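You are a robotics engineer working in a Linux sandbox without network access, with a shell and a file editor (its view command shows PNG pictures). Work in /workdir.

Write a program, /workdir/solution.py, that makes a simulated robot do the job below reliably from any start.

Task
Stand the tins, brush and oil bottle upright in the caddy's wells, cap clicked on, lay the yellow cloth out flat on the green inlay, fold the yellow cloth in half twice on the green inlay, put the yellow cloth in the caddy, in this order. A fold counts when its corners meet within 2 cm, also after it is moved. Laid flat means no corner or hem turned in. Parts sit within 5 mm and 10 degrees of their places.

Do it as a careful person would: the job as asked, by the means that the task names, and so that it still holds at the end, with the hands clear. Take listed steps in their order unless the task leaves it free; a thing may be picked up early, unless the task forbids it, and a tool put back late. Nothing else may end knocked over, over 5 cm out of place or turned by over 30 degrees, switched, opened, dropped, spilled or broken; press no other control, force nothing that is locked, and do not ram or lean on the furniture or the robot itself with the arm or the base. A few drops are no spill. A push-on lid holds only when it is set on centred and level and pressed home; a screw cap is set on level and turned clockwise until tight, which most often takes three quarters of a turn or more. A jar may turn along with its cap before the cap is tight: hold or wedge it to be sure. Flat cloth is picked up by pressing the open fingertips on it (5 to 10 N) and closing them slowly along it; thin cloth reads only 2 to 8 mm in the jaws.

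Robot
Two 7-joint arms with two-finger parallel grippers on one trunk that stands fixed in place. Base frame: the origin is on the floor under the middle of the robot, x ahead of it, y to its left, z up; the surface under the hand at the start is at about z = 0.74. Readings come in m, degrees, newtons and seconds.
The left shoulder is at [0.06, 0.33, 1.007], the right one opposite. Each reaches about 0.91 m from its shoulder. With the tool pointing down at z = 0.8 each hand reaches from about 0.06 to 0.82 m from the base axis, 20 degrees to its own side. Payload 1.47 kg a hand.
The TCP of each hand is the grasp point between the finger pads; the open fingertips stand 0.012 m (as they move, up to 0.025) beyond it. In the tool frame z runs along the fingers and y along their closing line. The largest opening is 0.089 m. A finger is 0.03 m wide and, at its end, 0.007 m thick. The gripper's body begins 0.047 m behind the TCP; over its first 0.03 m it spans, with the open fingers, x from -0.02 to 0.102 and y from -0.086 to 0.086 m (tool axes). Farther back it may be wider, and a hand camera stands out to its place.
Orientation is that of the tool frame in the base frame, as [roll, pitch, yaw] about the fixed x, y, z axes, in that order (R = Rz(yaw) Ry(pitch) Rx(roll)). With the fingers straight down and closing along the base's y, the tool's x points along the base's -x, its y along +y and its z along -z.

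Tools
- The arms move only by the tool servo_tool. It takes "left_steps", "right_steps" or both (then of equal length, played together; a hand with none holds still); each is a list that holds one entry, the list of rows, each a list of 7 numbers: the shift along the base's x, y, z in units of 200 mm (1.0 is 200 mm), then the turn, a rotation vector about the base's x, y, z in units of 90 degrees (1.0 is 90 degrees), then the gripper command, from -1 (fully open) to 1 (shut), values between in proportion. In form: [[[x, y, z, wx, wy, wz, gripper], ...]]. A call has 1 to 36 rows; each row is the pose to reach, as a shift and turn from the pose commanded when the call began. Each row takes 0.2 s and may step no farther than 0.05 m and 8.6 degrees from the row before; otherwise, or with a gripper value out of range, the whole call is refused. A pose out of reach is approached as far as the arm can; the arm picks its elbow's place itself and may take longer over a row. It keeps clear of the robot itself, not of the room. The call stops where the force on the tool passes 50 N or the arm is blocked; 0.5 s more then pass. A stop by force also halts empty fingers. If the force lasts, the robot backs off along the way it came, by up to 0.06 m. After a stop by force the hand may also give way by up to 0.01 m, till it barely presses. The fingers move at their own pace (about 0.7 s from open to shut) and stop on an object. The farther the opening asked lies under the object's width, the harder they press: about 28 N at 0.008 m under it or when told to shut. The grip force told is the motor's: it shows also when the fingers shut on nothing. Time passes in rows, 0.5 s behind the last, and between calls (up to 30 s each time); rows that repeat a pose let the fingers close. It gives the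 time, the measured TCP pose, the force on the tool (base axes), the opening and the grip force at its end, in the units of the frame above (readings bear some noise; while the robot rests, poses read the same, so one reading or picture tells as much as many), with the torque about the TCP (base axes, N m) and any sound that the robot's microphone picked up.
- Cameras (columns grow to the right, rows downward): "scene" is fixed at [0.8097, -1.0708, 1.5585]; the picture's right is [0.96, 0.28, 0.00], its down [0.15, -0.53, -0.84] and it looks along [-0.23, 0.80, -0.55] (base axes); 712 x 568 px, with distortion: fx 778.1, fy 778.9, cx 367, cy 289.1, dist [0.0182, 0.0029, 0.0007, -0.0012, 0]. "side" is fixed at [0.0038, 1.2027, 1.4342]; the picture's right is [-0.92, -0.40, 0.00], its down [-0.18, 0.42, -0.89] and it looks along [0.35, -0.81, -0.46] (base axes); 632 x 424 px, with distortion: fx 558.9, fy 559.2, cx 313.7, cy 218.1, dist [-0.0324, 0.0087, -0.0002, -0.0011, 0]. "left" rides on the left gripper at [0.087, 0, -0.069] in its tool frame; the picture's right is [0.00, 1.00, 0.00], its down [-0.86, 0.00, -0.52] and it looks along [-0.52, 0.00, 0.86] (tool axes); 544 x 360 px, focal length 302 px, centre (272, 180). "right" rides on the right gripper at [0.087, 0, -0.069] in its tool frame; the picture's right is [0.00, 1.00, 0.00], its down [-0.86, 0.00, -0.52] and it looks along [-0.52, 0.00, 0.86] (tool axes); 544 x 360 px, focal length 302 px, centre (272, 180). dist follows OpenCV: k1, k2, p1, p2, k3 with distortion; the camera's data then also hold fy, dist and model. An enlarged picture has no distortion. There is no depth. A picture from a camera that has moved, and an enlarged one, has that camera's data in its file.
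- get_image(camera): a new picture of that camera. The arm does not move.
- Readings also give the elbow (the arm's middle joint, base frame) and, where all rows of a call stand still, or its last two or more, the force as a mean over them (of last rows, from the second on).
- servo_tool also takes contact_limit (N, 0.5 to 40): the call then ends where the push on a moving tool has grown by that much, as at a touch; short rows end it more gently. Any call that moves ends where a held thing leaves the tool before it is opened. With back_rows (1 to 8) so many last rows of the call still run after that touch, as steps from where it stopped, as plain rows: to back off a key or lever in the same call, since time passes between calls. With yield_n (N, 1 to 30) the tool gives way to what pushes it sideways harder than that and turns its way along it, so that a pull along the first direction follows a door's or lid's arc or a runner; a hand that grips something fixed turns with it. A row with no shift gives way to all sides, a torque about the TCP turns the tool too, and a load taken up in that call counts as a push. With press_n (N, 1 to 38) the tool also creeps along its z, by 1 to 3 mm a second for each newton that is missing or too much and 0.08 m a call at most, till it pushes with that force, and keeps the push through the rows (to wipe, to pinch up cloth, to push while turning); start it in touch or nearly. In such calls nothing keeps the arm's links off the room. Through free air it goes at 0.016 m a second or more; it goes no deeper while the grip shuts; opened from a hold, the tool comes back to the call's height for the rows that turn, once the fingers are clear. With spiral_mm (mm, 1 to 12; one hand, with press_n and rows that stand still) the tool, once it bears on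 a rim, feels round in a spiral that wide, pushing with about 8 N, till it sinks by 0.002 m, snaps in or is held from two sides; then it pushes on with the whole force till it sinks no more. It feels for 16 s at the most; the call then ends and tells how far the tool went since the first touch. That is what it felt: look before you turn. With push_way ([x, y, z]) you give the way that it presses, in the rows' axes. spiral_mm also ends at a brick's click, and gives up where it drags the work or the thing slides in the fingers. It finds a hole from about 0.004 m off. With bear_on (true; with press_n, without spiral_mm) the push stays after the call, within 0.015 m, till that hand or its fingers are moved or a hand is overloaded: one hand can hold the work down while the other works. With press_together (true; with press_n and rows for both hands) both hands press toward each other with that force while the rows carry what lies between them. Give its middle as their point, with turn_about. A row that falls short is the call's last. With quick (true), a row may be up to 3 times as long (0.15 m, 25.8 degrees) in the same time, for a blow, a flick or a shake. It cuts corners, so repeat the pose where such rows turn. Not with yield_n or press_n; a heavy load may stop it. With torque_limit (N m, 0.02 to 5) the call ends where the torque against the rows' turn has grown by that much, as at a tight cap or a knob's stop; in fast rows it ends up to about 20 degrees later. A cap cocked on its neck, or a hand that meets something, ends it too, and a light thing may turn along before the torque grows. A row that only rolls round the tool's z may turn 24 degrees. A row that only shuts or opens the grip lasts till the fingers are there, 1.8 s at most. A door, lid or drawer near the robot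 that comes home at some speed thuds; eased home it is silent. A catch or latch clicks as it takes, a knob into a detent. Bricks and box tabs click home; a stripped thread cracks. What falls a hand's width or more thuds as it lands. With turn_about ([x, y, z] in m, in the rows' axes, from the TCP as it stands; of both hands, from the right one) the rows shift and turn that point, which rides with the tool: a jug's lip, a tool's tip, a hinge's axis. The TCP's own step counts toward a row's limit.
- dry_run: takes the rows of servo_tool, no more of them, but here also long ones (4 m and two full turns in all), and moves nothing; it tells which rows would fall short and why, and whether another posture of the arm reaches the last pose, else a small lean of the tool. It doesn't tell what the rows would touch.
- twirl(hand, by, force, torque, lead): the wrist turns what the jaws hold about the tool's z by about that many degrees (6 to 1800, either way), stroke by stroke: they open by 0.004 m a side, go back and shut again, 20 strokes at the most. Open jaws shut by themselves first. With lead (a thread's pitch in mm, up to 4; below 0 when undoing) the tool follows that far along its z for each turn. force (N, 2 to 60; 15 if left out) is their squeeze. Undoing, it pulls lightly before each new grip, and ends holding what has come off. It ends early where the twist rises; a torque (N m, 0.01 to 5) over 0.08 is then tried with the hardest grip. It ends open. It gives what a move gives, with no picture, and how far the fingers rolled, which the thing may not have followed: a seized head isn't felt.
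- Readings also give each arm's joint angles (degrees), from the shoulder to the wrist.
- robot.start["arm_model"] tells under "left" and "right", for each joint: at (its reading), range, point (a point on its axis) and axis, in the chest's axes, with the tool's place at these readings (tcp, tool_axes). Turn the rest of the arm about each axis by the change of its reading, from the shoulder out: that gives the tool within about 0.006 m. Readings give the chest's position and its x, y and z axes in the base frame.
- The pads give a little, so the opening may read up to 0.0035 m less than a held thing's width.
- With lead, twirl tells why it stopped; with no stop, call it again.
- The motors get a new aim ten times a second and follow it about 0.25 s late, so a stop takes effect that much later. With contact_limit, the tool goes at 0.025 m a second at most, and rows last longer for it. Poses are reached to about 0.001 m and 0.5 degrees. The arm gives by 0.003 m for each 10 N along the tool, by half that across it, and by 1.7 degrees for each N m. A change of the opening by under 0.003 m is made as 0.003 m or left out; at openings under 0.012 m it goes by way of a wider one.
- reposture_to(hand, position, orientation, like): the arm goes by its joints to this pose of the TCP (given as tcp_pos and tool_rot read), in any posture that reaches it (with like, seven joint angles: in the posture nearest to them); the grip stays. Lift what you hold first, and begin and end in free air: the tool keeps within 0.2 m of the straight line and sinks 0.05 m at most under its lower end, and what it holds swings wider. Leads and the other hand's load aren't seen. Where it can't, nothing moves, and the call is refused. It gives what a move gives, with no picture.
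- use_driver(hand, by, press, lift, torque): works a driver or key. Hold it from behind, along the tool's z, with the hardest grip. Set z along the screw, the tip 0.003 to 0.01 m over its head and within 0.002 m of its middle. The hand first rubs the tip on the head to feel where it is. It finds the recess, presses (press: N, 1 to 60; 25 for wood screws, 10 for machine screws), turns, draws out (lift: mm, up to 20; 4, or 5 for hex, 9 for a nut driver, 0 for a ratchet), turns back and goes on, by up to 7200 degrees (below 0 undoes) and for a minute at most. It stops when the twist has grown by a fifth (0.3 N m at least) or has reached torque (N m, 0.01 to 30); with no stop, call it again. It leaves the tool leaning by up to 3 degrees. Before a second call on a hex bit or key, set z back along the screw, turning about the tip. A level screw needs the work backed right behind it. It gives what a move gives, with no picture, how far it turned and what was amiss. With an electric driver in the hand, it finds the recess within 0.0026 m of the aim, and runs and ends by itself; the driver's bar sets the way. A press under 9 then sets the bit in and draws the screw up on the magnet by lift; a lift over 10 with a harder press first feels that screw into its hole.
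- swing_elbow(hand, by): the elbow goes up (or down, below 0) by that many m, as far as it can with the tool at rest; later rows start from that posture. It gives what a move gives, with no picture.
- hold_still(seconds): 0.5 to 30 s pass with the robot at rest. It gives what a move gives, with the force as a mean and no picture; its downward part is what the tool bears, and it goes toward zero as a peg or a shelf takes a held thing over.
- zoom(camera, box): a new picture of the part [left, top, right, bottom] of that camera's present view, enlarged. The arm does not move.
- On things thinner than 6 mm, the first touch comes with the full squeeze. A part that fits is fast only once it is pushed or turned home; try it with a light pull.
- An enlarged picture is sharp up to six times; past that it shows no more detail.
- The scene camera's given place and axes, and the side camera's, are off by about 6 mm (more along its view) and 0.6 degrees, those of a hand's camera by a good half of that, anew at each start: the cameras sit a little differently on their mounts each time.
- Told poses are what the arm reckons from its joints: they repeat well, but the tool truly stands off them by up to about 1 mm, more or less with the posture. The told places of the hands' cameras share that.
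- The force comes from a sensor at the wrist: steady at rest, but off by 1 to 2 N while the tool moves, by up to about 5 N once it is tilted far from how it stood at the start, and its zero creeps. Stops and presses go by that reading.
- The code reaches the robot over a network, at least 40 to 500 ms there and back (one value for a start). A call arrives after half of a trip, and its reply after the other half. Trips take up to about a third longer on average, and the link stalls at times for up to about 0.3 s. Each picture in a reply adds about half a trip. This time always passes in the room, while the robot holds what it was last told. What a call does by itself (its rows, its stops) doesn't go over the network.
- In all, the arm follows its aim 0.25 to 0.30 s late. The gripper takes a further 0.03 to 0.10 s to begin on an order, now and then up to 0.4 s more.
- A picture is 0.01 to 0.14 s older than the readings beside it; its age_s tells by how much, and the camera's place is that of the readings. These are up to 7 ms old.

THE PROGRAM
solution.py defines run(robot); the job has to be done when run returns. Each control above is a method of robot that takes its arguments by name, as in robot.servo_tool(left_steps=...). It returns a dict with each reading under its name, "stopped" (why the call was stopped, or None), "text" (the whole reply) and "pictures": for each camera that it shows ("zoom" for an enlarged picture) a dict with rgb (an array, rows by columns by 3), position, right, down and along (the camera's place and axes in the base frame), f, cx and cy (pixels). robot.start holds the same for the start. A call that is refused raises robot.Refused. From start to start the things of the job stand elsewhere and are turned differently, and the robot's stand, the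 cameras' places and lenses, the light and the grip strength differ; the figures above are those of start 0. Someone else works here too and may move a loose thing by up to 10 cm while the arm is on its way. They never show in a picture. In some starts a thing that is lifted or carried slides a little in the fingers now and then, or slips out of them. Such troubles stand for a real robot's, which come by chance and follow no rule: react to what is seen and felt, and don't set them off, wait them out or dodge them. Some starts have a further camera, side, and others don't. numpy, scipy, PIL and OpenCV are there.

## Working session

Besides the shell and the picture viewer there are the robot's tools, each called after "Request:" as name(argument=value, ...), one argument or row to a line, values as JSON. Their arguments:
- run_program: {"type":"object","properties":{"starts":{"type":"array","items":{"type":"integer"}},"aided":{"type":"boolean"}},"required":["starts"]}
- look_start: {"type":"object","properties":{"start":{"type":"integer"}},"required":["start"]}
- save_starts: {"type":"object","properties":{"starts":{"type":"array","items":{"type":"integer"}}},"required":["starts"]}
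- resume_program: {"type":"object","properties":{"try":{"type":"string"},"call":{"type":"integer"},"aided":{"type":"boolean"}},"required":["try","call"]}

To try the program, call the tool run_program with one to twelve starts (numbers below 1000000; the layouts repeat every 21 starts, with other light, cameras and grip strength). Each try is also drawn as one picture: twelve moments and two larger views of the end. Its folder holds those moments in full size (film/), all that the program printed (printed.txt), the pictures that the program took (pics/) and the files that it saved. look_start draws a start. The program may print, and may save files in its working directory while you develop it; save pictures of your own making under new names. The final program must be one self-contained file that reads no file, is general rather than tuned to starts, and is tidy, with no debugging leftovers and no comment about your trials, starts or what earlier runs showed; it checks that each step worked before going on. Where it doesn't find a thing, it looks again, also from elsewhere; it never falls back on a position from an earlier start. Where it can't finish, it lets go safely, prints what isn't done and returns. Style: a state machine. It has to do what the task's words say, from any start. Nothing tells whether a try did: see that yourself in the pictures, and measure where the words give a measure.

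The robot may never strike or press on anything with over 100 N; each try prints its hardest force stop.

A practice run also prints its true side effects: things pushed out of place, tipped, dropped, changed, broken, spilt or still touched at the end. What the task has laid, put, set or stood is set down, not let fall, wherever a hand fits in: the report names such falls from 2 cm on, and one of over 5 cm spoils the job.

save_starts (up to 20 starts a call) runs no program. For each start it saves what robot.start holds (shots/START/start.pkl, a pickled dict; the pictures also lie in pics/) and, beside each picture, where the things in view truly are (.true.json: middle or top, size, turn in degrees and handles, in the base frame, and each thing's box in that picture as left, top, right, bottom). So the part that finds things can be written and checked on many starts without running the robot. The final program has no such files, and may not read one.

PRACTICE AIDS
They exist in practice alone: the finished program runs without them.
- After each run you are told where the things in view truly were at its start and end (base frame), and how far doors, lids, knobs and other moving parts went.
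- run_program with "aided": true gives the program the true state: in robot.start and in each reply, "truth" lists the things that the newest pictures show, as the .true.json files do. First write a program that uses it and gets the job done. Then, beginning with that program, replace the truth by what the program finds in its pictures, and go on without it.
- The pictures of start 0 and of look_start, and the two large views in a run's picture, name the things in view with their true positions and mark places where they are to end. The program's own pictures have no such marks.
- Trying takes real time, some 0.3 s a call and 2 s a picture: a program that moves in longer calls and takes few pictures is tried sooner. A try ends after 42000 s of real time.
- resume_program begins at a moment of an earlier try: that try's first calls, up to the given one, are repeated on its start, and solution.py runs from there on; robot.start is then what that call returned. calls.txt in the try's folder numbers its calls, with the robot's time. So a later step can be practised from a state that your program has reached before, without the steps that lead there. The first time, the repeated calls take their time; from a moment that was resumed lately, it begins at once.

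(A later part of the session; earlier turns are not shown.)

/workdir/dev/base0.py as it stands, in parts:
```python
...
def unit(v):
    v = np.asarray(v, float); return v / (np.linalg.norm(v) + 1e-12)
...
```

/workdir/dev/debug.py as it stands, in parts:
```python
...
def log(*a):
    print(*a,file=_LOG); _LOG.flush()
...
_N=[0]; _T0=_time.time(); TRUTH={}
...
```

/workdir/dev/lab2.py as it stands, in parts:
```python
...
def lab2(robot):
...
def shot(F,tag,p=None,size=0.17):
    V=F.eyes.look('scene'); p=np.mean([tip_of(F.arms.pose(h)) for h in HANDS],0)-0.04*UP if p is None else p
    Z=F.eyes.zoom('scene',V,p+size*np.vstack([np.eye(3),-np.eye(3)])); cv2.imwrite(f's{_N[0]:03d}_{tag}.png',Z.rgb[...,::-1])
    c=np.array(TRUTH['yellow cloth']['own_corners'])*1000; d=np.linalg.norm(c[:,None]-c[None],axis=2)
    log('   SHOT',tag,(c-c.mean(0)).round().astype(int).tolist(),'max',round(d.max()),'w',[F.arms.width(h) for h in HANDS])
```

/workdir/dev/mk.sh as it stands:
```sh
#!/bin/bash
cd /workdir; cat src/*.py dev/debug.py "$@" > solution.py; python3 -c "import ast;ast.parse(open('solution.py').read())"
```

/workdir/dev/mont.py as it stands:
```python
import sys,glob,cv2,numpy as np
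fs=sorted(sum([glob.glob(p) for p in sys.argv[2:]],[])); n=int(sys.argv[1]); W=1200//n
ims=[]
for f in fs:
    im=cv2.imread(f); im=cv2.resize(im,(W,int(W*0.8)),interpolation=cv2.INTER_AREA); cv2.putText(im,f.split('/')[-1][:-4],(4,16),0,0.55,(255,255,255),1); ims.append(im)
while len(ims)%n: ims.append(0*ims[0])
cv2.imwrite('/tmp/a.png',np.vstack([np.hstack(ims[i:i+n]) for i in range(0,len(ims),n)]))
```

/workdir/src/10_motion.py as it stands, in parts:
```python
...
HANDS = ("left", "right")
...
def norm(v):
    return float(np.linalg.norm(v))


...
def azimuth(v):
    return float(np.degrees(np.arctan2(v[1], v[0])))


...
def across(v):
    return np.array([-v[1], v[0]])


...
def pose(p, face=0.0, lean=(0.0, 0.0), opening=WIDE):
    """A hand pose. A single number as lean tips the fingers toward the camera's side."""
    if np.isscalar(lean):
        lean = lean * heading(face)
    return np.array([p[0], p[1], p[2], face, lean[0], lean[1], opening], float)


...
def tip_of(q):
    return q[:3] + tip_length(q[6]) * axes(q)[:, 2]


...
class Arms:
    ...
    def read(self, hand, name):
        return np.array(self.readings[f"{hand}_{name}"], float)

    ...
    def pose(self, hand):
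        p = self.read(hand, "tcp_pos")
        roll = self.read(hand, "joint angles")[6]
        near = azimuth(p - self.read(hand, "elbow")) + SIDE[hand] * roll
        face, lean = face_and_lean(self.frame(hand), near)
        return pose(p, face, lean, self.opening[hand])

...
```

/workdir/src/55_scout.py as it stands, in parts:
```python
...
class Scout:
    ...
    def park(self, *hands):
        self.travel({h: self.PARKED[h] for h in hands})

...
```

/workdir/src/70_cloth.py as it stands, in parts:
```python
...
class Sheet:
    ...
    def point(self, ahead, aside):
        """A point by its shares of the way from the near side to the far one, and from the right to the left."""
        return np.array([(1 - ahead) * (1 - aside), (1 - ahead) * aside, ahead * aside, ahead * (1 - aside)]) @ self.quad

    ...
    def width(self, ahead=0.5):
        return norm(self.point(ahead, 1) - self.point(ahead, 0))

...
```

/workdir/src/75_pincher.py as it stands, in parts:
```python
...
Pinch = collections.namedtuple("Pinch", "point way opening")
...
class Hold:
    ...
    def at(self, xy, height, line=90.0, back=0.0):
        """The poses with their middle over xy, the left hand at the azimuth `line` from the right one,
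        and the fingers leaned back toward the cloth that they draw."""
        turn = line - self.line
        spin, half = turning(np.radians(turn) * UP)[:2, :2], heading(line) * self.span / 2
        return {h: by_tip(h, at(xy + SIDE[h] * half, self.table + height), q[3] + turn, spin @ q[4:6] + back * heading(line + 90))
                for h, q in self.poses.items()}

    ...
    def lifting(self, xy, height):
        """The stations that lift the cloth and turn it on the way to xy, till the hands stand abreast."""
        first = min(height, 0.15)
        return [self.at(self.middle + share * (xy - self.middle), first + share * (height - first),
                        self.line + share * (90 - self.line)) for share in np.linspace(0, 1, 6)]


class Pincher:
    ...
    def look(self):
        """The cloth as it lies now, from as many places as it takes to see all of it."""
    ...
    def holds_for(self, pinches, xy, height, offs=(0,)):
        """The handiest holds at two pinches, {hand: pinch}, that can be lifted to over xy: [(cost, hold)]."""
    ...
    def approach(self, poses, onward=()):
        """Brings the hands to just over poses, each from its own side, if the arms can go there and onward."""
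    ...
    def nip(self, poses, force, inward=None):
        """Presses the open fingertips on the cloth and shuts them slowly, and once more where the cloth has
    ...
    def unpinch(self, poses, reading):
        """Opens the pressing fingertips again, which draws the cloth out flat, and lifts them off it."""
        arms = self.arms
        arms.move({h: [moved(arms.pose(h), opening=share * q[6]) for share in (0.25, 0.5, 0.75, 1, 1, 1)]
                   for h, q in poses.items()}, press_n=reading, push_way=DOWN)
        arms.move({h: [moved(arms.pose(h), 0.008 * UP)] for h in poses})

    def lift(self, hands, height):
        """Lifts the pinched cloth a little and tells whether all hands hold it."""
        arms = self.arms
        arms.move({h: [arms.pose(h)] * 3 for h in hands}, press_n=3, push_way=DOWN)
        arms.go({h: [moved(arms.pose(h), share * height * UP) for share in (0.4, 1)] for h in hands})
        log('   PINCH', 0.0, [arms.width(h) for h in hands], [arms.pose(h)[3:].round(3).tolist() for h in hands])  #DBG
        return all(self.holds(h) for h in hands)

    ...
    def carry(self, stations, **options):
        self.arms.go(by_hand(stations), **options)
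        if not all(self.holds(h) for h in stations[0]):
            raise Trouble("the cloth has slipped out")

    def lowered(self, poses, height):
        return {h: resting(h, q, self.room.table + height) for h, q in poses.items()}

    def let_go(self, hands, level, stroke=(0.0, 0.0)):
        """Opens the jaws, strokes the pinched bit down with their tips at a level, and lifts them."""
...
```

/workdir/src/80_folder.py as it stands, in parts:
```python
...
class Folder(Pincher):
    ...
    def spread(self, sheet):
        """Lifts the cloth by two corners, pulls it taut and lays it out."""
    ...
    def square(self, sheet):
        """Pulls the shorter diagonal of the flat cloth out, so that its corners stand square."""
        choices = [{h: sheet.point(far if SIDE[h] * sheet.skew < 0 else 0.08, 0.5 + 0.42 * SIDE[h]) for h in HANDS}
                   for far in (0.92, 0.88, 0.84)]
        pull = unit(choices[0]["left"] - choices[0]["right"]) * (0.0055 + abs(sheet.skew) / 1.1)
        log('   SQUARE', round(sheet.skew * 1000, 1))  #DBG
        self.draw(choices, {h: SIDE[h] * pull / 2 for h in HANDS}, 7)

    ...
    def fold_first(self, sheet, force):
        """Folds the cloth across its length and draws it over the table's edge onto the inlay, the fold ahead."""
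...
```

View /tmp/a.png

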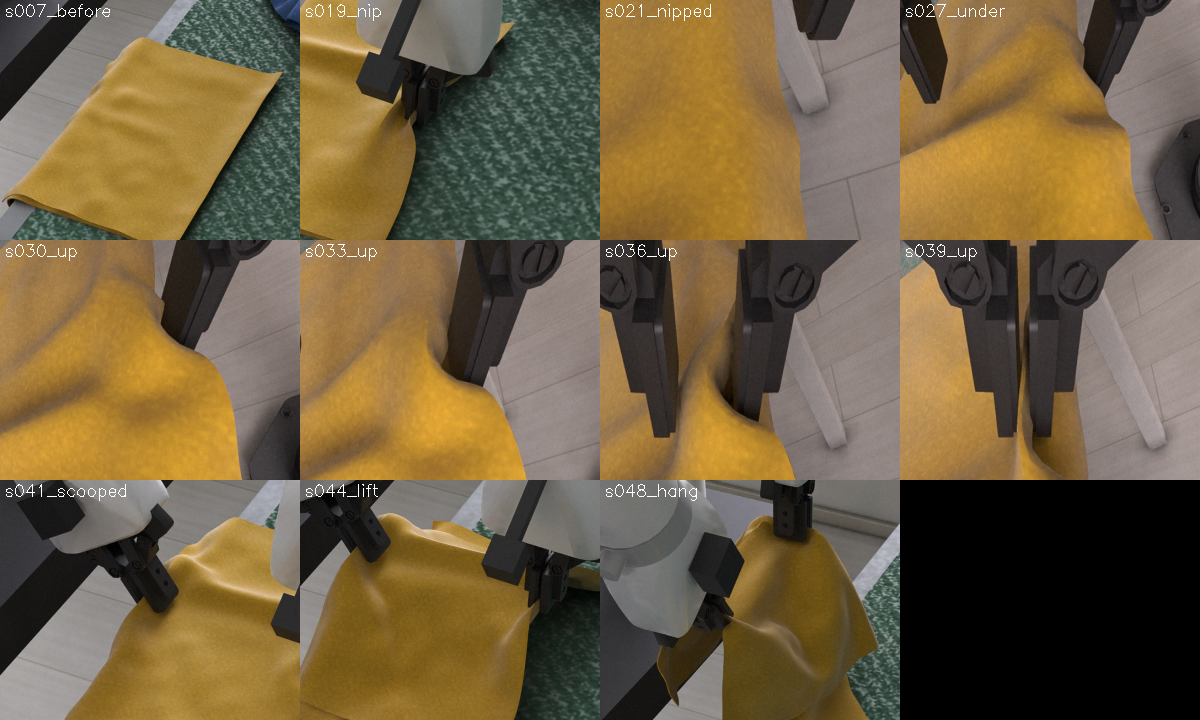

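```bash
cd /workdir; cat > dev/m30.py <<'EOF'
def cl(F,tag,size=0.13,p=None):
    shot(F,tag,p,size); o=np.array([F.inlay.near,F.inlay.right,0.741]); c=(np.array(TRUTH['yellow cloth']['own_corners'])-o)*1000
    t=(tip_of(F.arms.pose(F.oh))-o)*1000
    log('RES',_N[0],tag,c.round().astype(int).tolist(),'tip',t.round().tolist(),'n',np.linalg.norm(c-t,axis=1).round().astype(int).tolist(),'max',round(np.linalg.norm(c[:,None]-c[None],axis=2).max()),[(F.arms.width(h),float(F.arms.read(h,'finger_force'))) for h in HANDS])
def crease(F,S,top=-1):
    near_end,far_end=S.point(0,0.5),S.point(0.5,0.5); line=unit(far_end-near_end); F.oh=HANDS[top>0]
    left,right=(far_end-0.04*line,near_end+0.018*line)[::top]; aside=across(line)
    pinches={'left':Pinch(left,azimuth(aside),0.044),'right':Pinch(right,azimuth(aside),0.044)}
    hold=F.holds_for(pinches,(left+right)/2,0.02)[0][1]; F.approach(hold.poses)
    r=F.nip(hold.poses,5.5); cl(F,'creased'); F.unpinch(hold.poses,r); cl(F,'opened')
def fold2(F,S,v):
    A=F.arms; near,y=F.inlay.near,F.inlay.right+0.23; top=v.get('top',-1); F.oh=HANDS[top>0]
    far_end,near_end=S.point(1,0.5),S.point(0,0.5); line=unit(far_end-near_end); w=v.get('w',0.044)
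    left,right=(far_end-0.04*line,near_end+v.get('inset',0.018)*line)[::top]; aside=across(line)
    pinches={'left':Pinch(left+v.get('dy',0)*aside,azimuth(aside),w),'right':Pinch(right+v.get('dy',0)*aside,azimuth(aside),w)}
    xy=np.array([near-0.01,y]); hold=F.holds_for(pinches,xy,0.16)[0][1]; F.approach(hold.poses,hold.lifting(xy,0.16)); cl(F,'before')
    F.nip(hold.poses,v.get('f',4.5)); cl(F,'nip'); F.lift(HANDS,0.015)
    F.carry([hold.at(hold.middle,0.16,hold.line)]+hold.lifting(xy,0.16)[1:],step=0.025); cl(F,'hang')
    if v.get('stop'): return
    for height in (0.16,0.05): F.carry([hold.at((near-0.09,y),height,back=15)]*2,step=0.025)
    way=[hold.at((near+x,y),height,back=15) for x,height in ((0.01,0.036),(0.094,0.025),(0.145,0.02))]
    F.carry(way+[F.lowered(way[-1],0.008)],step=0.02); cl(F,'laid')
    F.let_go(HANDS,F.room.table+0.01); F.scout.park('right'); cl(F,'free',0.11,at((near+0.09,y),0.745))
def run(robot):
    v,J,A,F=lab2(robot); S=F.look()
    if v.get('first'):
        crease(F,S); F.spread(F.look()); S=F.look(); cl(F,'flat',0.22,at(S.middle,0.74))
        if abs(S.skew)>0.003: F.square(S); S=F.look()
        F.fold_first(S,5.5); log('RES once folded at',_N[0]); S=F.look()
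    fold2(F,S,v)
EOF
echo "dict(run='079_start9',call=88,first=1)" > dev/jobs.txt; : > dev/variant.txt; dev/mk.sh dev/lab2.py dev/m30.py
```

```text
(no output)
```

Request:
resume_program(
  try="079_start9",
  call=88,
  aided=true,
)

```text
start 9: the program ran to its end; ended at 431 s after 134 calls; force stops 0; side effects: none; picture: runs/089_start9/film.png
truly, at the start (base frame, m): polish tin middle [0.358, -0.185, 0.762], turned -168.0 degrees; wax tin middle [0.33, -0.364, 0.762], turned 113.0 degrees; oil bottle middle [0.333, -0.301, 0.782], turned 73.0 degrees; dusting brush middle [0.463, -0.07, 0.748], turned 13.0 degrees; black bottle cap middle [0.326, -0.44, 0.749], turned 136.0 degrees; yellow cloth middle [0.486, 0.041, 0.757], its own corners [[0.405, 0.061, 0.741], [0.372, 0.008, 0.762], [0.581, -0.027, 0.741], [0.606, 0.154, 0.742]], 31% lying open; green inlay top [0.588, 0.227, 0.74], turned -90.0 degrees; caddy top [0.548, -0.238, 0.745], turned -90.0 degrees; caddy middle [0.548, -0.27, 0.753], turned -90.0 degrees
truly, at the end (base frame, m): polish tin middle [0.358, -0.185, 0.762], turned -168.0 degrees; wax tin middle [0.33, -0.364, 0.762], turned 113.0 degrees; oil bottle middle [0.333, -0.301, 0.782], turned 73.0 degrees; dusting brush middle [0.546, -0.433, 0.748], turned -88.0 degrees; black bottle cap middle [0.326, -0.44, 0.749], turned 136.0 degrees; yellow cloth middle [0.39, 0.092, 0.743], its own corners [[0.329, 0.191, 0.741], [0.322, 0.193, 0.746], [0.318, 0.194, 0.743], [0.323, 0.192, 0.743]], 26% lying open; green inlay top [0.588, 0.227, 0.74], turned -90.0 degrees; caddy top [0.548, -0.238, 0.745], turned -90.0 degrees; blue t-shirt middle [0.495, 0.382, 0.762], its own corners (two of the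 hem, then the upper outer ends) [[0.444, 0.359, 0.743], [0.499, 0.388, 0.742], [0.527, 0.32, 0.741], [0.451, 0.497, 0.741]], the middle of its top edge [0.54, 0.417, 0.742], 22% lying open; caddy middle [0.548, -0.27, 0.753], turned -90.0 degrees
```

```bash
cd /workdir; r=$(ls -d runs/* | tail -1); grep "RES\|SHEET\|SLACK\|NIP" $r/log.txt; python3 dev/mont.py 4 "$r/s[0-9]*.png"
```

```text
   SHEET k0 area 0.995 L [415, 416] W [296, 292] short [-3, -4, 2, 4, 0, 1, 9, 0] over [-31, -53, -73] | open 0.99 c [[33, 347, 0], [35, 55, 0], [434, 54, 15], [444, 318, 0]] pairs [412, 399, 292, 265, 497, 486]
   NIP 5.5 [0.0024, 0.0024]
RES 21 creased [[32, 328, 0], [36, 72, 0], [428, 55, 15], [437, 318, 0]] tip [52.0, 202.0, 1.0] n [128, 131, 404, 402] max 481 [(0.0024, 28.0), (0.0024, 27.7)]
RES 25 opened [[32, 344, 0], [33, 63, 0], [432, 55, 15], [440, 317, 0]] tip [51.0, 203.0, 6.0] n [143, 141, 409, 406] max 494 [(0.0444, 0.0), (0.0441, 0.1)]
   SHEET k1 area 0.978 L [414, 413] W [287, 293] short [-2, -1, 8, 5, 1, 0, 11, 0] over [-29, -55, -75] | open 0.96 c [[32, 344, 0], [33, 63, 0], [432, 55, 15], [440, 317, 0]] pairs [409, 399, 281, 263, 494, 480]
   SLACK [(0.0087, 10.7)]
   SLACK [(0.0045, 8.9)]
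   NIP 6 [0.0021, 0.0021]
   SHEET k2 area 0.997 L [419, 410] W [296, 293] short [-6, 1, 1, 3, 0, 0, 6, -4] over [-23, -44, -56] | open 0.99 c [[43, 367, 0], [24, 75, 0], [436, 45, 9], [445, 329, 0]] pairs [404, 413, 293, 284, 508, 492]
RES 66 flat [[43, 367, 0], [24, 75, 0], [436, 45, 9], [445, 329, 0]] tip [268.0, 180.0, 364.0] n [467, 450, 415, 431] max 508 [(0.0888, 0.0), (0.0888, 0.0)]
   SHEET k3 area 0.990 L [416, 411] W [293, 292] short [-4, 0, 4, 5, -2, 1, 9, -5] over [-24, -42, -57] | open 0.98 c [[48, 367, 0], [24, 76, 0], [434, 43, 9], [449, 328, 0]] pairs [403, 411, 292, 286, 504, 494]
   NIP 5.5 [0.0024, 0.0024]
RES once folded at 97
   SHEET k4 area 0.511 L [209, 209] W [298, 297] short  over [-20, -45, -74] | open 0.5 c [[22, 340, 2], [29, 48, 2], [29, 45, 0], [26, 339, 0]] pairs [5, 4, 292, 294, 295, 291]
RES 107 before [[22, 340, 2], [29, 48, 2], [29, 45, 0], [26, 339, 0]] tip [41.0, 194.0, 27.0] n [149, 149, 152, 148] max 295 [(0.0444, 0.0), (0.0441, 0.1)]
   NIP 4.5 [0.0051, 0.0021]
RES 119 nip [[19, 322, 6], [30, 62, 2], [30, 59, 0], [21, 320, 1]] tip [42.0, 194.0, 2.0] n [130, 133, 136, 127] max 263 [(0.0051, 27.8), (0.0021, 28.0)]
RES 124 hang [[-7, 317, 26], [-20, 319, 24], [-10, 320, 17], [-8, 318, 28]] tip [-10.0, 302.0, 157.0] n [132, 134, 141, 130] max 13 [(0.0048, 27.3), (0.0021, 28.1)]
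RES 129 laid [[24, 321, 0], [16, 322, 5], [13, 324, 2], [17, 322, 2]] tip [147.0, 302.0, 10.0] n [124, 132, 136, 131] max 12 [(0.0048, 28.1), (0.0021, 27.5)]
RES 134 free [[22, 320, 0], [15, 322, 5], [11, 323, 2], [16, 321, 2]] tip [147.0, 302.0, 63.0] n [141, 145, 150, 145] max 12 [(0.0201, 0.1), (0.0888, 0.2)]
```

View /tmp/a.png

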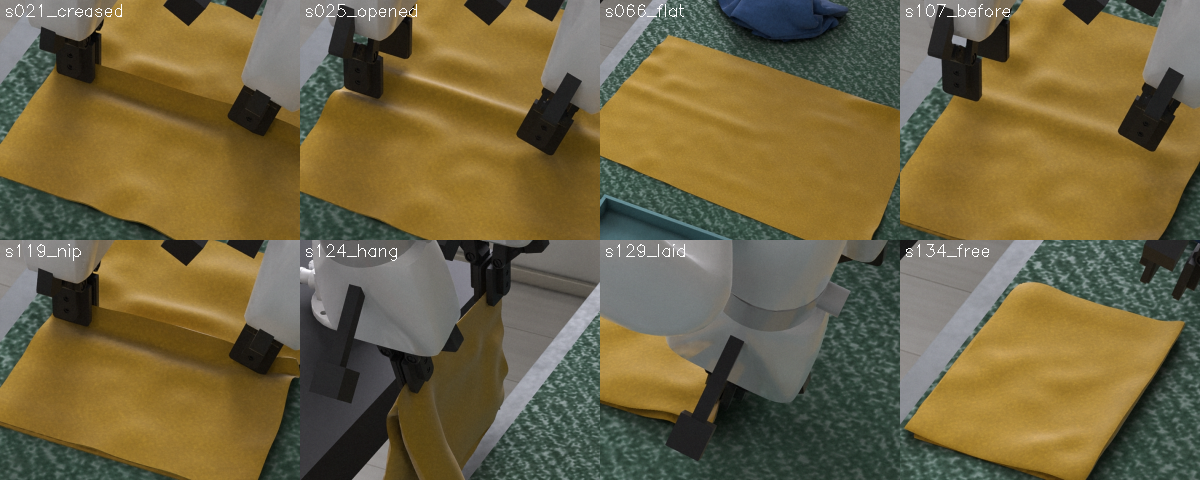

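```bash
cd /workdir; ls; ls src dev; wc -l src/*.py; cat dev/m30.py
```

```text
dev
pics
runs
shots
solution.py
src
start0
dev:
a.png
b.png
base0.py
cal.py
cal2.py
cal3.py
cloth1.py
corr10.pkl
corr14.pkl
corr17.pkl
corr2.pkl
corr6.pkl
crn.py
debug.py
e1.py
e2.py
e3.py
e4.py
e5.py
e6.py
e7.py
e8.py
e9.py
env.py
f2.py
fitcaddy.py
flow.py
full.py
jobs.txt
kv.py
l1.py
l2.py
l3.py
l4.py
l5.py
l6.py
l7.py
l8.py
lab0.py
lab1.py
lab2.py
ld.py
lf.py
lg.py
lh.py
li.py
lq.py
ls.py
m1.py
m10.py
m11.py
m12.py
m13.py
m14.py
m15.py
m16.py
m17.py
m2.py
m20.py
m21.py
m22.py
m23.py
m24.py
m25.py
m26.py
m27.py
m28.py
m29.py
m3.py
m30.py
m4.py
m5.py
m6.py
m7.py
m8.py
m9.py
ma.py
mb.py
mc.py
md.py
mk.sh
mont.py
old_folder.py
old_folder2.py
pl1.py
res.sh
rounds.py
sheet.py
sheets.py
shots.py
src_ctx4
t1.py
t10.py
t11.py
t12.py
t13.py
t14.py
t15.py
t2.py
t3.py
t4.py
t5.py
t6.py
t7.py
t8.out
t8.py
t9.py
tops.py
truth.py
variant.txt

src:
10_motion.py
20_camera.py
30_edges.py
40_shapes.py
50_room.py
55_scout.py
60_grips.py
65_stower.py
70_cloth.py
75_pincher.py
80_folder.py
90_job.py
   334 src/10_motion.py
   209 src/20_camera.py
    80 src/30_edges.py
   158 src/40_shapes.py
   151 src/50_room.py
   115 src/55_scout.py
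   116 src/60_grips.py
   252 src/65_stower.py
   187 src/70_cloth.py
   252 src/75_pincher.py
   325 src/80_folder.py
   210 src/90_job.py
  2389 total
def cl(F,tag,size=0.13,p=None):
    shot(F,tag,p,size); o=np.array([F.inlay.near,F.inlay.right,0.741]); c=(np.array(TRUTH['yellow cloth']['own_corners'])-o)*1000
    t=(tip_of(F.arms.pose(F.oh))-o)*1000
    log('RES',_N[0],tag,c.round().astype(int).tolist(),'tip',t.round().tolist(),'n',np.linalg.norm(c-t,axis=1).round().astype(int).tolist(),'max',round(np.linalg.norm(c[:,None]-c[None],axis=2).max()),[(F.arms.width(h),float(F.arms.read(h,'finger_force'))) for h in HANDS])
def crease(F,S,top=-1):
    near_end,far_end=S.point(0,0.5),S.point(0.5,0.5); line=unit(far_end-near_end); F.oh=HANDS[top>0]
    left,right=(far_end-0.04*line,near_end+0.018*line)[::top]; aside=across(line)
    pinches={'left':Pinch(left,azimuth(aside),0.044),'right':Pinch(right,azimuth(aside),0.044)}
    hold=F.holds_for(pinches,(left+right)/2,0.02)[0][1]; F.approach(hold.poses)
    r=F.nip(hold.poses,5.5); cl(F,'creased'); F.unpinch(hold.poses,r); cl(F,'opened')
def fold2(F,S,v):
    A=F.arms; near,y=F.inlay.near,F.inlay.right+0.23; top=v.get('top',-1); F.oh=HANDS[top>0]
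    far_end,near_end=S.point(1,0.5),S.point(0,0.5); line=unit(far_end-near_end); w=v.get('w',0.044)
    left,right=(far_end-0.04*line,near_end+v.get('inset',0.018)*line)[::top]; aside=across(line)
    pinches={'left':Pinch(left+v.get('dy',0)*aside,azimuth(aside),w),'right':Pinch(right+v.get('dy',0)*aside,azimuth(aside),w)}
    xy=np.array([near-0.01,y]); hold=F.holds_for(pinches,xy,0.16)[0][1]; F.approach(hold.poses,hold.lifting(xy,0.16)); cl(F,'before')
    F.nip(hold.poses,v.get('f',4.5)); cl(F,'nip'); F.lift(HANDS,0.015)
    F.carry([hold.at(hold.middle,0.16,hold.line)]+hold.lifting(xy,0.16)[1:],step=0.025); cl(F,'hang')
    if v.get('stop'): return
    for height in (0.16,0.05): F.carry([hold.at((near-0.09,y),height,back=15)]*2,step=0.025)
    way=[hold.at((near+x,y),height,back=15) for x,height in ((0.01,0.036),(0.094,0.025),(0.145,0.02))]
    F.carry(way+[F.lowered(way[-1],0.008)],step=0.02); cl(F,'laid')
    F.let_go(HANDS,F.room.table+0.01); F.scout.park('right'); cl(F,'free',0.11,at((near+0.09,y),0.745))
def run(robot):
    v,J,A,F=lab2(robot); S=F.look()
    if v.get('first'):
        crease(F,S); F.spread(F.look()); S=F.look(); cl(F,'flat',0.22,at(S.middle,0.74))
        if abs(S.skew)>0.003: F.square(S); S=F.look()
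        F.fold_first(S,5.5); log('RES once folded at',_N[0]); S=F.look()
    fold2(F,S,v)
```

```bash
cd /workdir; cat src/80_folder.py
```

```text
# ----------------------------------------------------------------------------
# Spreading, squaring and folding the cloth, and putting it away
# ----------------------------------------------------------------------------

class Folder(Pincher):
    OFFS = (0, 15, -15, 30, -30, 45, -45, 60, -60, 75, -75)
    HIGH = 0.44
    ASLANT = ((0.09, -0.09, 0.47), (0.07, -0.1, 0.4), (0.17, -0.02, 0.19), (0.28, 0.07, 0.05), (0.32, 0.1, 0.02))

    def __init__(self, scout):
        super().__init__(scout)
        self.missed = []
        self.crosswise = self.turned_over = False
        self.top = 1

    # Spreading

    @staticmethod
    def corner_pinch(corner, toward):
        """A pinch in a corner that closes square to its side that leads toward another corner."""
        inward = unit(corner.sides.sum(0))
        along, other = sorted(corner.sides, key=lambda side: -side @ unit(toward - corner.tip))
        if corner.sharp > 0.4 and abs(along @ other) < 0.35:
            return Pinch(corner.tip + 0.016 * along + 0.0105 * other, azimuth(across(along)), 0.043)
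        return Pinch(corner.tip + 0.022 * inward, azimuth(inward), 0.046)

    def corner_pairs(self, sheet):
        """Corners for the left and the right hand, best the cloth's own that end a whole short side: [(score, a, b)]."""
        options = []
        corners = [c for c in sheet.corners if c.tip[0] > self.inlay.near - 0.02]
        for a, b in itertools.permutations(corners, 2):
            span, line = norm(a.tip - b.tip), unit(a.tip - b.tip)
            if span > 0.12 and abs(wrap(90 - azimuth(line))) < 115:
                between = b.tip + np.linspace(0.15, 0.85, 8)[:, None] * span * line
                edge = ramp(np.mean([sheet.off_outline(p) for p in between]), 0.018, 0.008) * max(a.sharp, b.sharp)
                ahead = ramp(-(sheet.middle - a.tip) @ across(line), 0.0, 0.05) * ramp(line[1], 0.3, 0.8)
                whole = max(4 * ramp(abs(span - SHORT + 0.002), 0.02, 0.01), 2.5 * ramp(abs(span - LONG), 0.02, 0.01),
                            1.5 * ramp(abs(span - 0.285), 0.07, 0.035))
                score = (1.5 * (a.sharp + b.sharp) + 5 * min(span, 0.3) + edge * (1.5 + 1.2 * ahead + whole)
                         - 2 * (span > LONG + 0.025) - 4 * (self.crosswise and span > 0.35)
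                         - sum(0.8 for p in self.missed for c in (a, b) if norm(p - c.tip) < 0.04))
                options.append((score, a, b))
        return sorted(options, key=lambda o: -o[0])

    def take_corners(self, sheet, xy):
        """Pinches the cloth at the best two corners that can be reached and lifted; None if it isn't held."""
        pairs, options = self.corner_pairs(sheet), []
        for score, a, b in pairs[:30]:
            if len(options) < 8:
                pinches = {"left": self.corner_pinch(a, b.tip), "right": self.corner_pinch(b, a.tip)}
                options += [(score - 0.4 * cost, hold, a, b) for cost, hold in self.holds_for(pinches, xy, self.HIGH, self.OFFS)]
        for score, hold, a, b in sorted(options, key=lambda o: -o[0]):
            if self.approach(hold.poses, hold.lifting(xy, self.HIGH)):
                log('   choose', round(score, 2), round(pairs[0][0], 2), round(hold.line), [(c.tip.round(3).tolist(), round(c.sharp, 2)) for c in (a, b)])  #DBG
                self.missed += [a.tip, b.tip]
                if self.pinch(hold.poses, 6):
                    return hold
                self.missed = self.missed[:-2] + [c.tip for h, c in zip(HANDS, (a, b)) if not self.holds(h)]
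                self.set_down()
                return None
        self.fetch(sheet)
        return None

    def fetch(self, sheet):
        """Draws the cloth toward the near middle of the lane with one hand, so that other corners come in reach."""
        inlay = self.inlay
        goal = np.array([inlay.near + 0.15, inlay.middle(SHORT)])
        inner = sheet.border[::25] + 0.03 * np.array([unit(sheet.middle - p) for p in sheet.border[::25]])
        spots = [p for p in inner if p[0] > inlay.near + 0.01 and all(norm(p - other) > 0.04 for other in self.missed)]
        by = goal - sheet.middle if norm(goal - sheet.middle) > 0.05 else np.array([0.1, 0.0])
        for spot, hand in itertools.product(sorted(spots, key=lambda p: -p @ by)[:12], HANDS):
            for _, q in self.stances(hand, Pinch(spot, azimuth(by), 0.05), 0, self.OFFS)[:1]:
                end = np.maximum(spot + by, (inlay.near + 0.04, inlay.right + 0.04))
                there = {hand: by_tip(hand, at(end, self.room.table + 0.06), q[3], q[4:6])}
                self.scout.park(*HANDS)
                if self.approach({hand: q}, [there]):
                    self.missed.append(spot)
                    if self.pinch({hand: q}, 8, lift=0.05):
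                        self.carry([there], step=0.03)
                    return self.set_down([hand])
        raise Trouble("no part of the cloth can be reached")

    def drape(self, hold, y, low, end):
        """Lowers the hanging cloth before the table's edge and draws it along the line y onto the inlay,
        as far as x = end or until nothing trails."""
        near = self.inlay.near
        limit = near + 0.2
        while limit < near + LONG + 0.03 and self.wrists_clear(hold.at((limit + 0.005, y), 0.003)):
            limit += 0.005
        before, last = near - 0.06, min(near + LONG - 0.012, limit - 0.03)
        end = min(end, last)
        log('   DRAPE', round(end - near, 3), round(limit - near, 3))  #DBG
        self.carry([hold.at((before, y), self.HIGH)] + [hold.at((before, y), low)] * 3)
        self.carry([hold.at((before + share * (end - before), y), height)
                    for share, height in ((0.35, 0.6 * low), (0.75, 0.045), (0.95, 0.025))], step=0.03)
        while end < last and self.trails():
            end = min(end + 0.06, last)
            self.carry([hold.at((end - 0.015, y), 0.025)], step=0.02)
        self.carry([self.lowered(hold.at((end, y), 0.0), 0.004)], step=0.02)
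        logcloth2(self, 'laid')  #DBG
        self.let_go(HANDS, self.room.table + 0.003, (min(0.04, limit - end), 0))
        self.missed = []

    def spread(self, sheet):
        """Lifts the cloth by two corners, pulls it taut and lays it out."""
        arms, inlay = self.arms, self.inlay
        aloft = np.array([inlay.near + 0.06, inlay.middle(SHORT)])
        hold = self.take_corners(sheet, aloft)
        if hold is None:
            return
        self.turned_over = (sheet.middle - hold.middle) @ heading(hold.line - 90) > 0.05
        self.carry(hold.lifting(aloft, self.HIGH))
        arms.move({h: [moved(arms.pose(h), (0, SIDE[h] * max(0.02, 0.48 - hold.span) / 2, 0))] for h in HANDS},
                  step=0.02, contact_limit=3)
        hold = Hold({h: arms.pose(h) for h in HANDS}, self.room.table)
        log('   TAUT', round(hold.span, 4), arms.force('left'), arms.force('right'))  #DBG
        low, length = (0.3, LONG) if sheet.nearly_open and abs(hold.span - 0.265) < 0.035 else (0.16, 0.23)
        y = inlay.middle(min(hold.span, LONG - 0.03) + 0.025)
        self.crosswise, hold.span = hold.span > 0.34, min(hold.span - 0.005, 0.33)
        hold.straighten((inlay.near + 0.1, y), 0.1)
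        self.carry([hold.at((aloft[0], y), self.HIGH)])
        self.drape(hold, y, low, inlay.near + length)

    def peel(self, hand, q):
        """Pinches lightly, anew if need be, until the jaws have the top layer alone; failing that, more layers."""
        for opening, force, thickest in ((0.03, 4, 0.003), (0.027, 4, 0.003), (0.034, 3, 0.003), (0.04, 7, 0.02)):
            if self.pinch({hand: moved(q, opening=opening)}, force, lift=0.012) and self.arms.width(hand) < thickest:
                return True
            self.arms.shift(hand, opening=0.03)
        return False

    def shake_out(self, sheet):
        """Lifts the cloth by the top layer at one corner, so that its folds fall open, and lays it out aslant.
        As only one hand has it, it stays over the table."""
        inlay, table = self.inlay, self.room.table
        y = inlay.middle(SHORT)
        self.scout.park(*HANDS)
        self.crosswise = self.turned_over = False
        for corner in sorted(sheet.corners, key=lambda c: norm(c.tip - (inlay.near, inlay.right))
                             + sum(norm(p - c.tip) < 0.04 for p in self.missed)):
            inward = unit(corner.sides.sum(0))
            pinch = Pinch(corner.tip + 0.038 * inward, azimuth(inward), 0.04)
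            for hand in sorted(HANDS, key=lambda h: -SIDE[h] * y) * int(pinch.point[0] > inlay.near):
                tips = [at(pinch.point, table + 0.2)] + [(inlay.near + ahead, y + SIDE[hand] * aside, table + height)
                                                        for ahead, aside, height in self.ASLANT]
                for _, q in self.stances(hand, pinch, 0, self.OFFS)[:2]:
                    way = [{hand: by_tip(hand, np.array(tip), q[3])} for tip in tips]
                    if self.approach({hand: q}, way):
                        self.missed.append(corner.tip)
                        if self.peel(hand, q):
                            self.carry(way[:2])
                            self.carry(way[2:] + [self.lowered(way[-1], 0.004)], step=0.03)
                            self.let_go([hand], table + 0.003, 0.025 * unit((1, SIDE[hand])))
                            self.missed = []
                        return
        self.fetch(sheet)

    # Shifting it with the fingertips

    def touch(self, spots, ways, force):
        """Presses the shut fingertips on the cloth at spots from which they can slide on by ways, both given by hand.
        Returns the reading that stands for the force, or None if they cannot get there."""
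        table, ends = self.room.table, {}
        for h, spot in spots.items():
            out = outward(h, spot)
            ends[h] = resting(h, by_tip(h, at(spot + ways[h], table), out + wrap(azimuth(ways[h]) - out, 180)), table)
        poses = {h: moved(q, at(-ways[h], 0)) for h, q in ends.items()}
        return self.press(poses, force) if self.wrists_clear(ends) and self.approach(poses, [ends]) else None

    def slide(self, ways, reading):
        """Slides the pressing fingertips by ways and lifts them."""
        arms = self.arms
        arms.move({h: [moved(arms.pose(h), at(way, 0))] * 3 for h, way in ways.items()},
                  step=max(0.002, *(norm(way) / 10 for way in ways.values())), press_n=reading, push_way=DOWN)
        arms.move({h: [moved(arms.pose(h), 0.04 * UP)] for h in ways})

    def draw(self, choices, ways, force):
        """Draws the cloth by ways with the fingertips, at the first choice of spots that they can get to."""
        for spots in choices:
            reading = self.touch(spots, ways, force)
            if reading:
                return self.slide(ways, reading)

    def settle(self, sheet):
        """Draws the cloth by its far end till all of it is on the inlay."""
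        near, right, left = self.inlay.overhang(sheet.border)
        ends = {h: sheet.border[np.argmax(sheet.border @ (1, SIDE[h]))] for h in HANDS}
        by = np.array([0.07 if near > 0.018 else max(near + 0.008, 0.004), max(right + 0.006, 0) - max(left + 0.006, 0)])
        log('   SETTLE', by.round(4))  #DBG
        self.draw([{h: end + inset * unit(sheet.middle - end) for h, end in ends.items()} for inset in np.arange(0.035, 0.13, 0.015)],
                  {h: by for h in HANDS}, 6)

    def square(self, sheet):
        """Pulls the shorter diagonal of the flat cloth out, so that its corners stand square."""
        choices = [{h: sheet.point(far if SIDE[h] * sheet.skew < 0 else 0.08, 0.5 + 0.42 * SIDE[h]) for h in HANDS}
                   for far in (0.92, 0.88, 0.84)]
        pull = unit(choices[0]["left"] - choices[0]["right"]) * (0.0055 + abs(sheet.skew) / 1.1)
        log('   SQUARE', round(sheet.skew * 1000, 1))  #DBG
        self.draw(choices, {h: SIDE[h] * pull / 2 for h in HANDS}, 7)

    # Folding

    def take_line(self, left, right, opening, force, xy, height, open_end=None):
        """Pinches up the cloth at two points and lifts it to over xy, so that it hangs in halves from the line
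        through them; None if it isn't held. The hand at an open end has to squeeze both layers there:
        where a pleat of the outer one props its jaws apart, the pinch is made anew a little to one side."""
        aside = unit(across(left - right))
        pinches = {"left": Pinch(left, azimuth(aside), opening), "right": Pinch(right, azimuth(aside), opening)}
        for _, hold in self.holds_for(pinches, xy, height):
            if self.approach(hold.poses, hold.lifting(xy, height)):
                log('   FOLD line', round(hold.line, 1), hold.middle.round(4), round(hold.span, 4))  #DBG
                reading = self.nip(hold.poses, force)
                for shift in (-0.003, 0.003):
                    if open_end and self.arms.width(open_end) > 0.0068:
                        self.unpinch(hold.poses, reading)
                        logcloth2(self, 'unpinched')  #DBG
                        reading = self.nip({h: moved(q, at(shift * aside, 0)) for h, q in hold.poses.items()}, force)
                if not self.lift(HANDS, 0.015) or open_end and min(map(self.arms.width, HANDS)) < 0.0028:
                    return self.set_down()
                logcloth2(self, 'pinched')  #DBG
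                self.carry([hold.at(hold.middle, height, hold.line)] + hold.lifting(xy, height)[1:], step=0.025)
                return hold
        raise Trouble("the line to be folded along cannot be reached")

    def fold_first(self, sheet, force):
        """Folds the cloth across its length and draws it over the table's edge onto the inlay, the fold ahead."""
        near, y = self.inlay.near, self.inlay.middle(SHORT)
        left, right = (sheet.point(0, aside) + unit(sheet.point(1, aside) - sheet.point(0, aside))
                       * ((LONG + sheet.length(aside)) / 4 + 0.002) for aside in (1, 0))
        inset = 0.018 * unit(left - right)
        hold = self.take_line(left - inset, right + inset, 0.044, force, np.array([near - 0.06, y]), 0.214)
        if hold:
            self.carry([hold.at((near - 0.06, y), 0.124)] * 3, step=0.025)
            way = [hold.at((near + x, y), height) for x, height in ((0.037, 0.074), (0.164, 0.025), (0.214, 0.015))]
            self.carry(way + [self.lowered(way[-1], 0.008)], step=0.02)
            self.let_go(HANDS, self.room.table + 0.012, (0.02, 0))

    def flatter_side(self, sheet):
        """The side (1 left, -1 right) where the once folded cloth's corners stand up less.
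        Seen from over the other side, they seem to lie the farther out, the higher they stand."""
        level, aside, widths = self.room.table + 0.002, unit(sheet.point(0, 1) - sheet.point(0, 0)), {}
        self.scout.park("right")
        for side in (1, -1):
            view = self.scout.view_of("left", at(sheet.point(0, 0.5 - 0.45 * side), level), 0.37, (0, -8), (0,))
            seen = view and Sheet.find([view], sheet.plan, level)
            keep('side', [bare(view)], (self.inlay.near, self.inlay.right))  #DBG
            if seen:
                widths[side] = np.ptp(seen.border[np.abs((seen.border - sheet.point(0, 0.5)) @ across(aside)) < 0.03] @ aside)
        log('   SIDES', {side: round(1000 * w, 1) for side, w in widths.items()})  #DBG
        return min(widths, key=widths.get, default=1)

    def fold_second(self, sheet, force):
        """Folds the cloth across its width in the same way, with the flatter corners on top.
        The fold is left round, to be taken by later."""
        near, y = self.inlay.near, self.inlay.right + 0.23
        self.top = self.flatter_side(sheet)
        far_end, near_end = sheet.point(1, 0.5), sheet.point(0, 0.5)
        line = unit(far_end - near_end)
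        points = (far_end - 0.04 * line, near_end + 0.018 * line)[::self.top]
        hold = self.take_line(*points, 0.072, force, np.array([near - 0.01, y]), 0.16, HANDS[self.top > 0])
        if hold:
            for height in (0.16, 0.05):
                self.carry([hold.at((near - 0.09, y), height, back=15)] * 2, step=0.025)
            way = [hold.at((near + x, y), height, back=15) for x, height in ((0.01, 0.036), (0.094, 0.025), (0.145, 0.02))]
            self.carry(way + [self.lowered(way[-1], 0.008)], step=0.02)
            logcloth2(self, 'laid')  #DBG
            self.let_go(HANDS, self.room.table + 0.01)

    def press_corners(self, sheet):
        """Presses down the four corners of the twice folded cloth."""
        hand = "right" if self.top > 0 else "left"
        corner = sheet.point(0, (1 + SIDE[hand]) / 2)
        inward = unit(unit(sheet.point(1, (1 + SIDE[hand]) / 2) - corner) + unit(sheet.point(0, 0.5) - corner))
        self.scout.park(*(h for h in HANDS if h != hand))
        self.draw([{hand: corner + 0.02 * inward}], {hand: -1e-4 * inward}, 6)

    # Putting it away

    def view_tray(self):
        view = self.scout.view_of("right", self.room.caddy.tray(), 0.36)
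        if view is None:
            raise Trouble("the right hand cannot look into the tray")
        return view

    def towing(self, start, way):
        """The way from a point into the tray for a cloth that trails toward `way`: [(tip, turn of the cloth)]."""
        caddy = self.room.caddy
        gate, end, inward = caddy.point(0, 0.15)[:2], caddy.point(0, -0.028)[:2], heading(caddy.yaw - 90)
        a, b, c, d = start, start - 0.07 * way, gate - 0.65 * norm(gate - start) * inward, gate
        t = np.linspace(0, 1, 21)[1:, None]
        path = np.vstack([(1 - t) ** 3 * a + 3 * t * (1 - t) ** 2 * b + 3 * t ** 2 * (1 - t) * c + t ** 3 * d,
                          np.linspace(gate, end, 13)[1:]])
        found, trail = [], way
        for last, point in zip([start, *path], path):
            trail = unit(last + 0.07 * trail - point)
            height = np.interp((end - point) @ inward, (0, 0.004, 0.028, 0.09, 0.18, 0.25), (0.016, 0.025, 0.06, 0.07, 0.06, 0.025))
            found.append((at(point, self.room.table + height), wrap(azimuth(trail) - azimuth(way))))
        return found

    def stow(self, sheet, force):
        """Takes the folded cloth by the middle of its last fold and tows it over the caddy's side into the tray."""
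        spine, way = sheet.spine
        pinch = Pinch(spine + 0.0125 * way, azimuth(way), 0.045)
        path = self.towing(spine + 0.035 * way, way)
        for _, q in self.stances("right", pinch, path[-1][1])[:6]:
            stations = [{"right": by_tip("right", tip, q[3] + turn, (1 - k / len(path)) * q[4:6])} for k, (tip, turn) in enumerate(path)]
            if self.approach({"right": q}, stations[2::3] + stations[-1:]):
                if not self.pinch({"right": q}, force, {"right": way}, 0.012):
                    return self.set_down(["right"])
                logcloth2(self, 'laid')  #DBG
                self.carry(stations, step=0.02)
                logcloth2(self, 'laid')  #DBG
                return self.let_go(["right"], self.room.caddy.tray()[2] + 0.01)
        raise Trouble("the folded cloth cannot be reached")

    def in_tray(self):
        """The cloth as it is seen in the caddy, if all of it lies in the tray."""
        caddy, view = self.room.caddy, self.view_tray()
        plan = Plan(caddy.top[:2] - 0.25, caddy.top[:2] + 0.3, 0.001)
        sheet = Sheet.find([view], plan, caddy.tray()[2] + 0.004)
        logsheet(self, sheet, [view], 'tray')  #DBG
        inner = sheet and sheet.middle + 0.95 * (sheet.border - sheet.middle)
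        return sheet if sheet and sheet.whole and all(caddy.over_tray(at(p, 0)) for p in inner[::10]) else None
```

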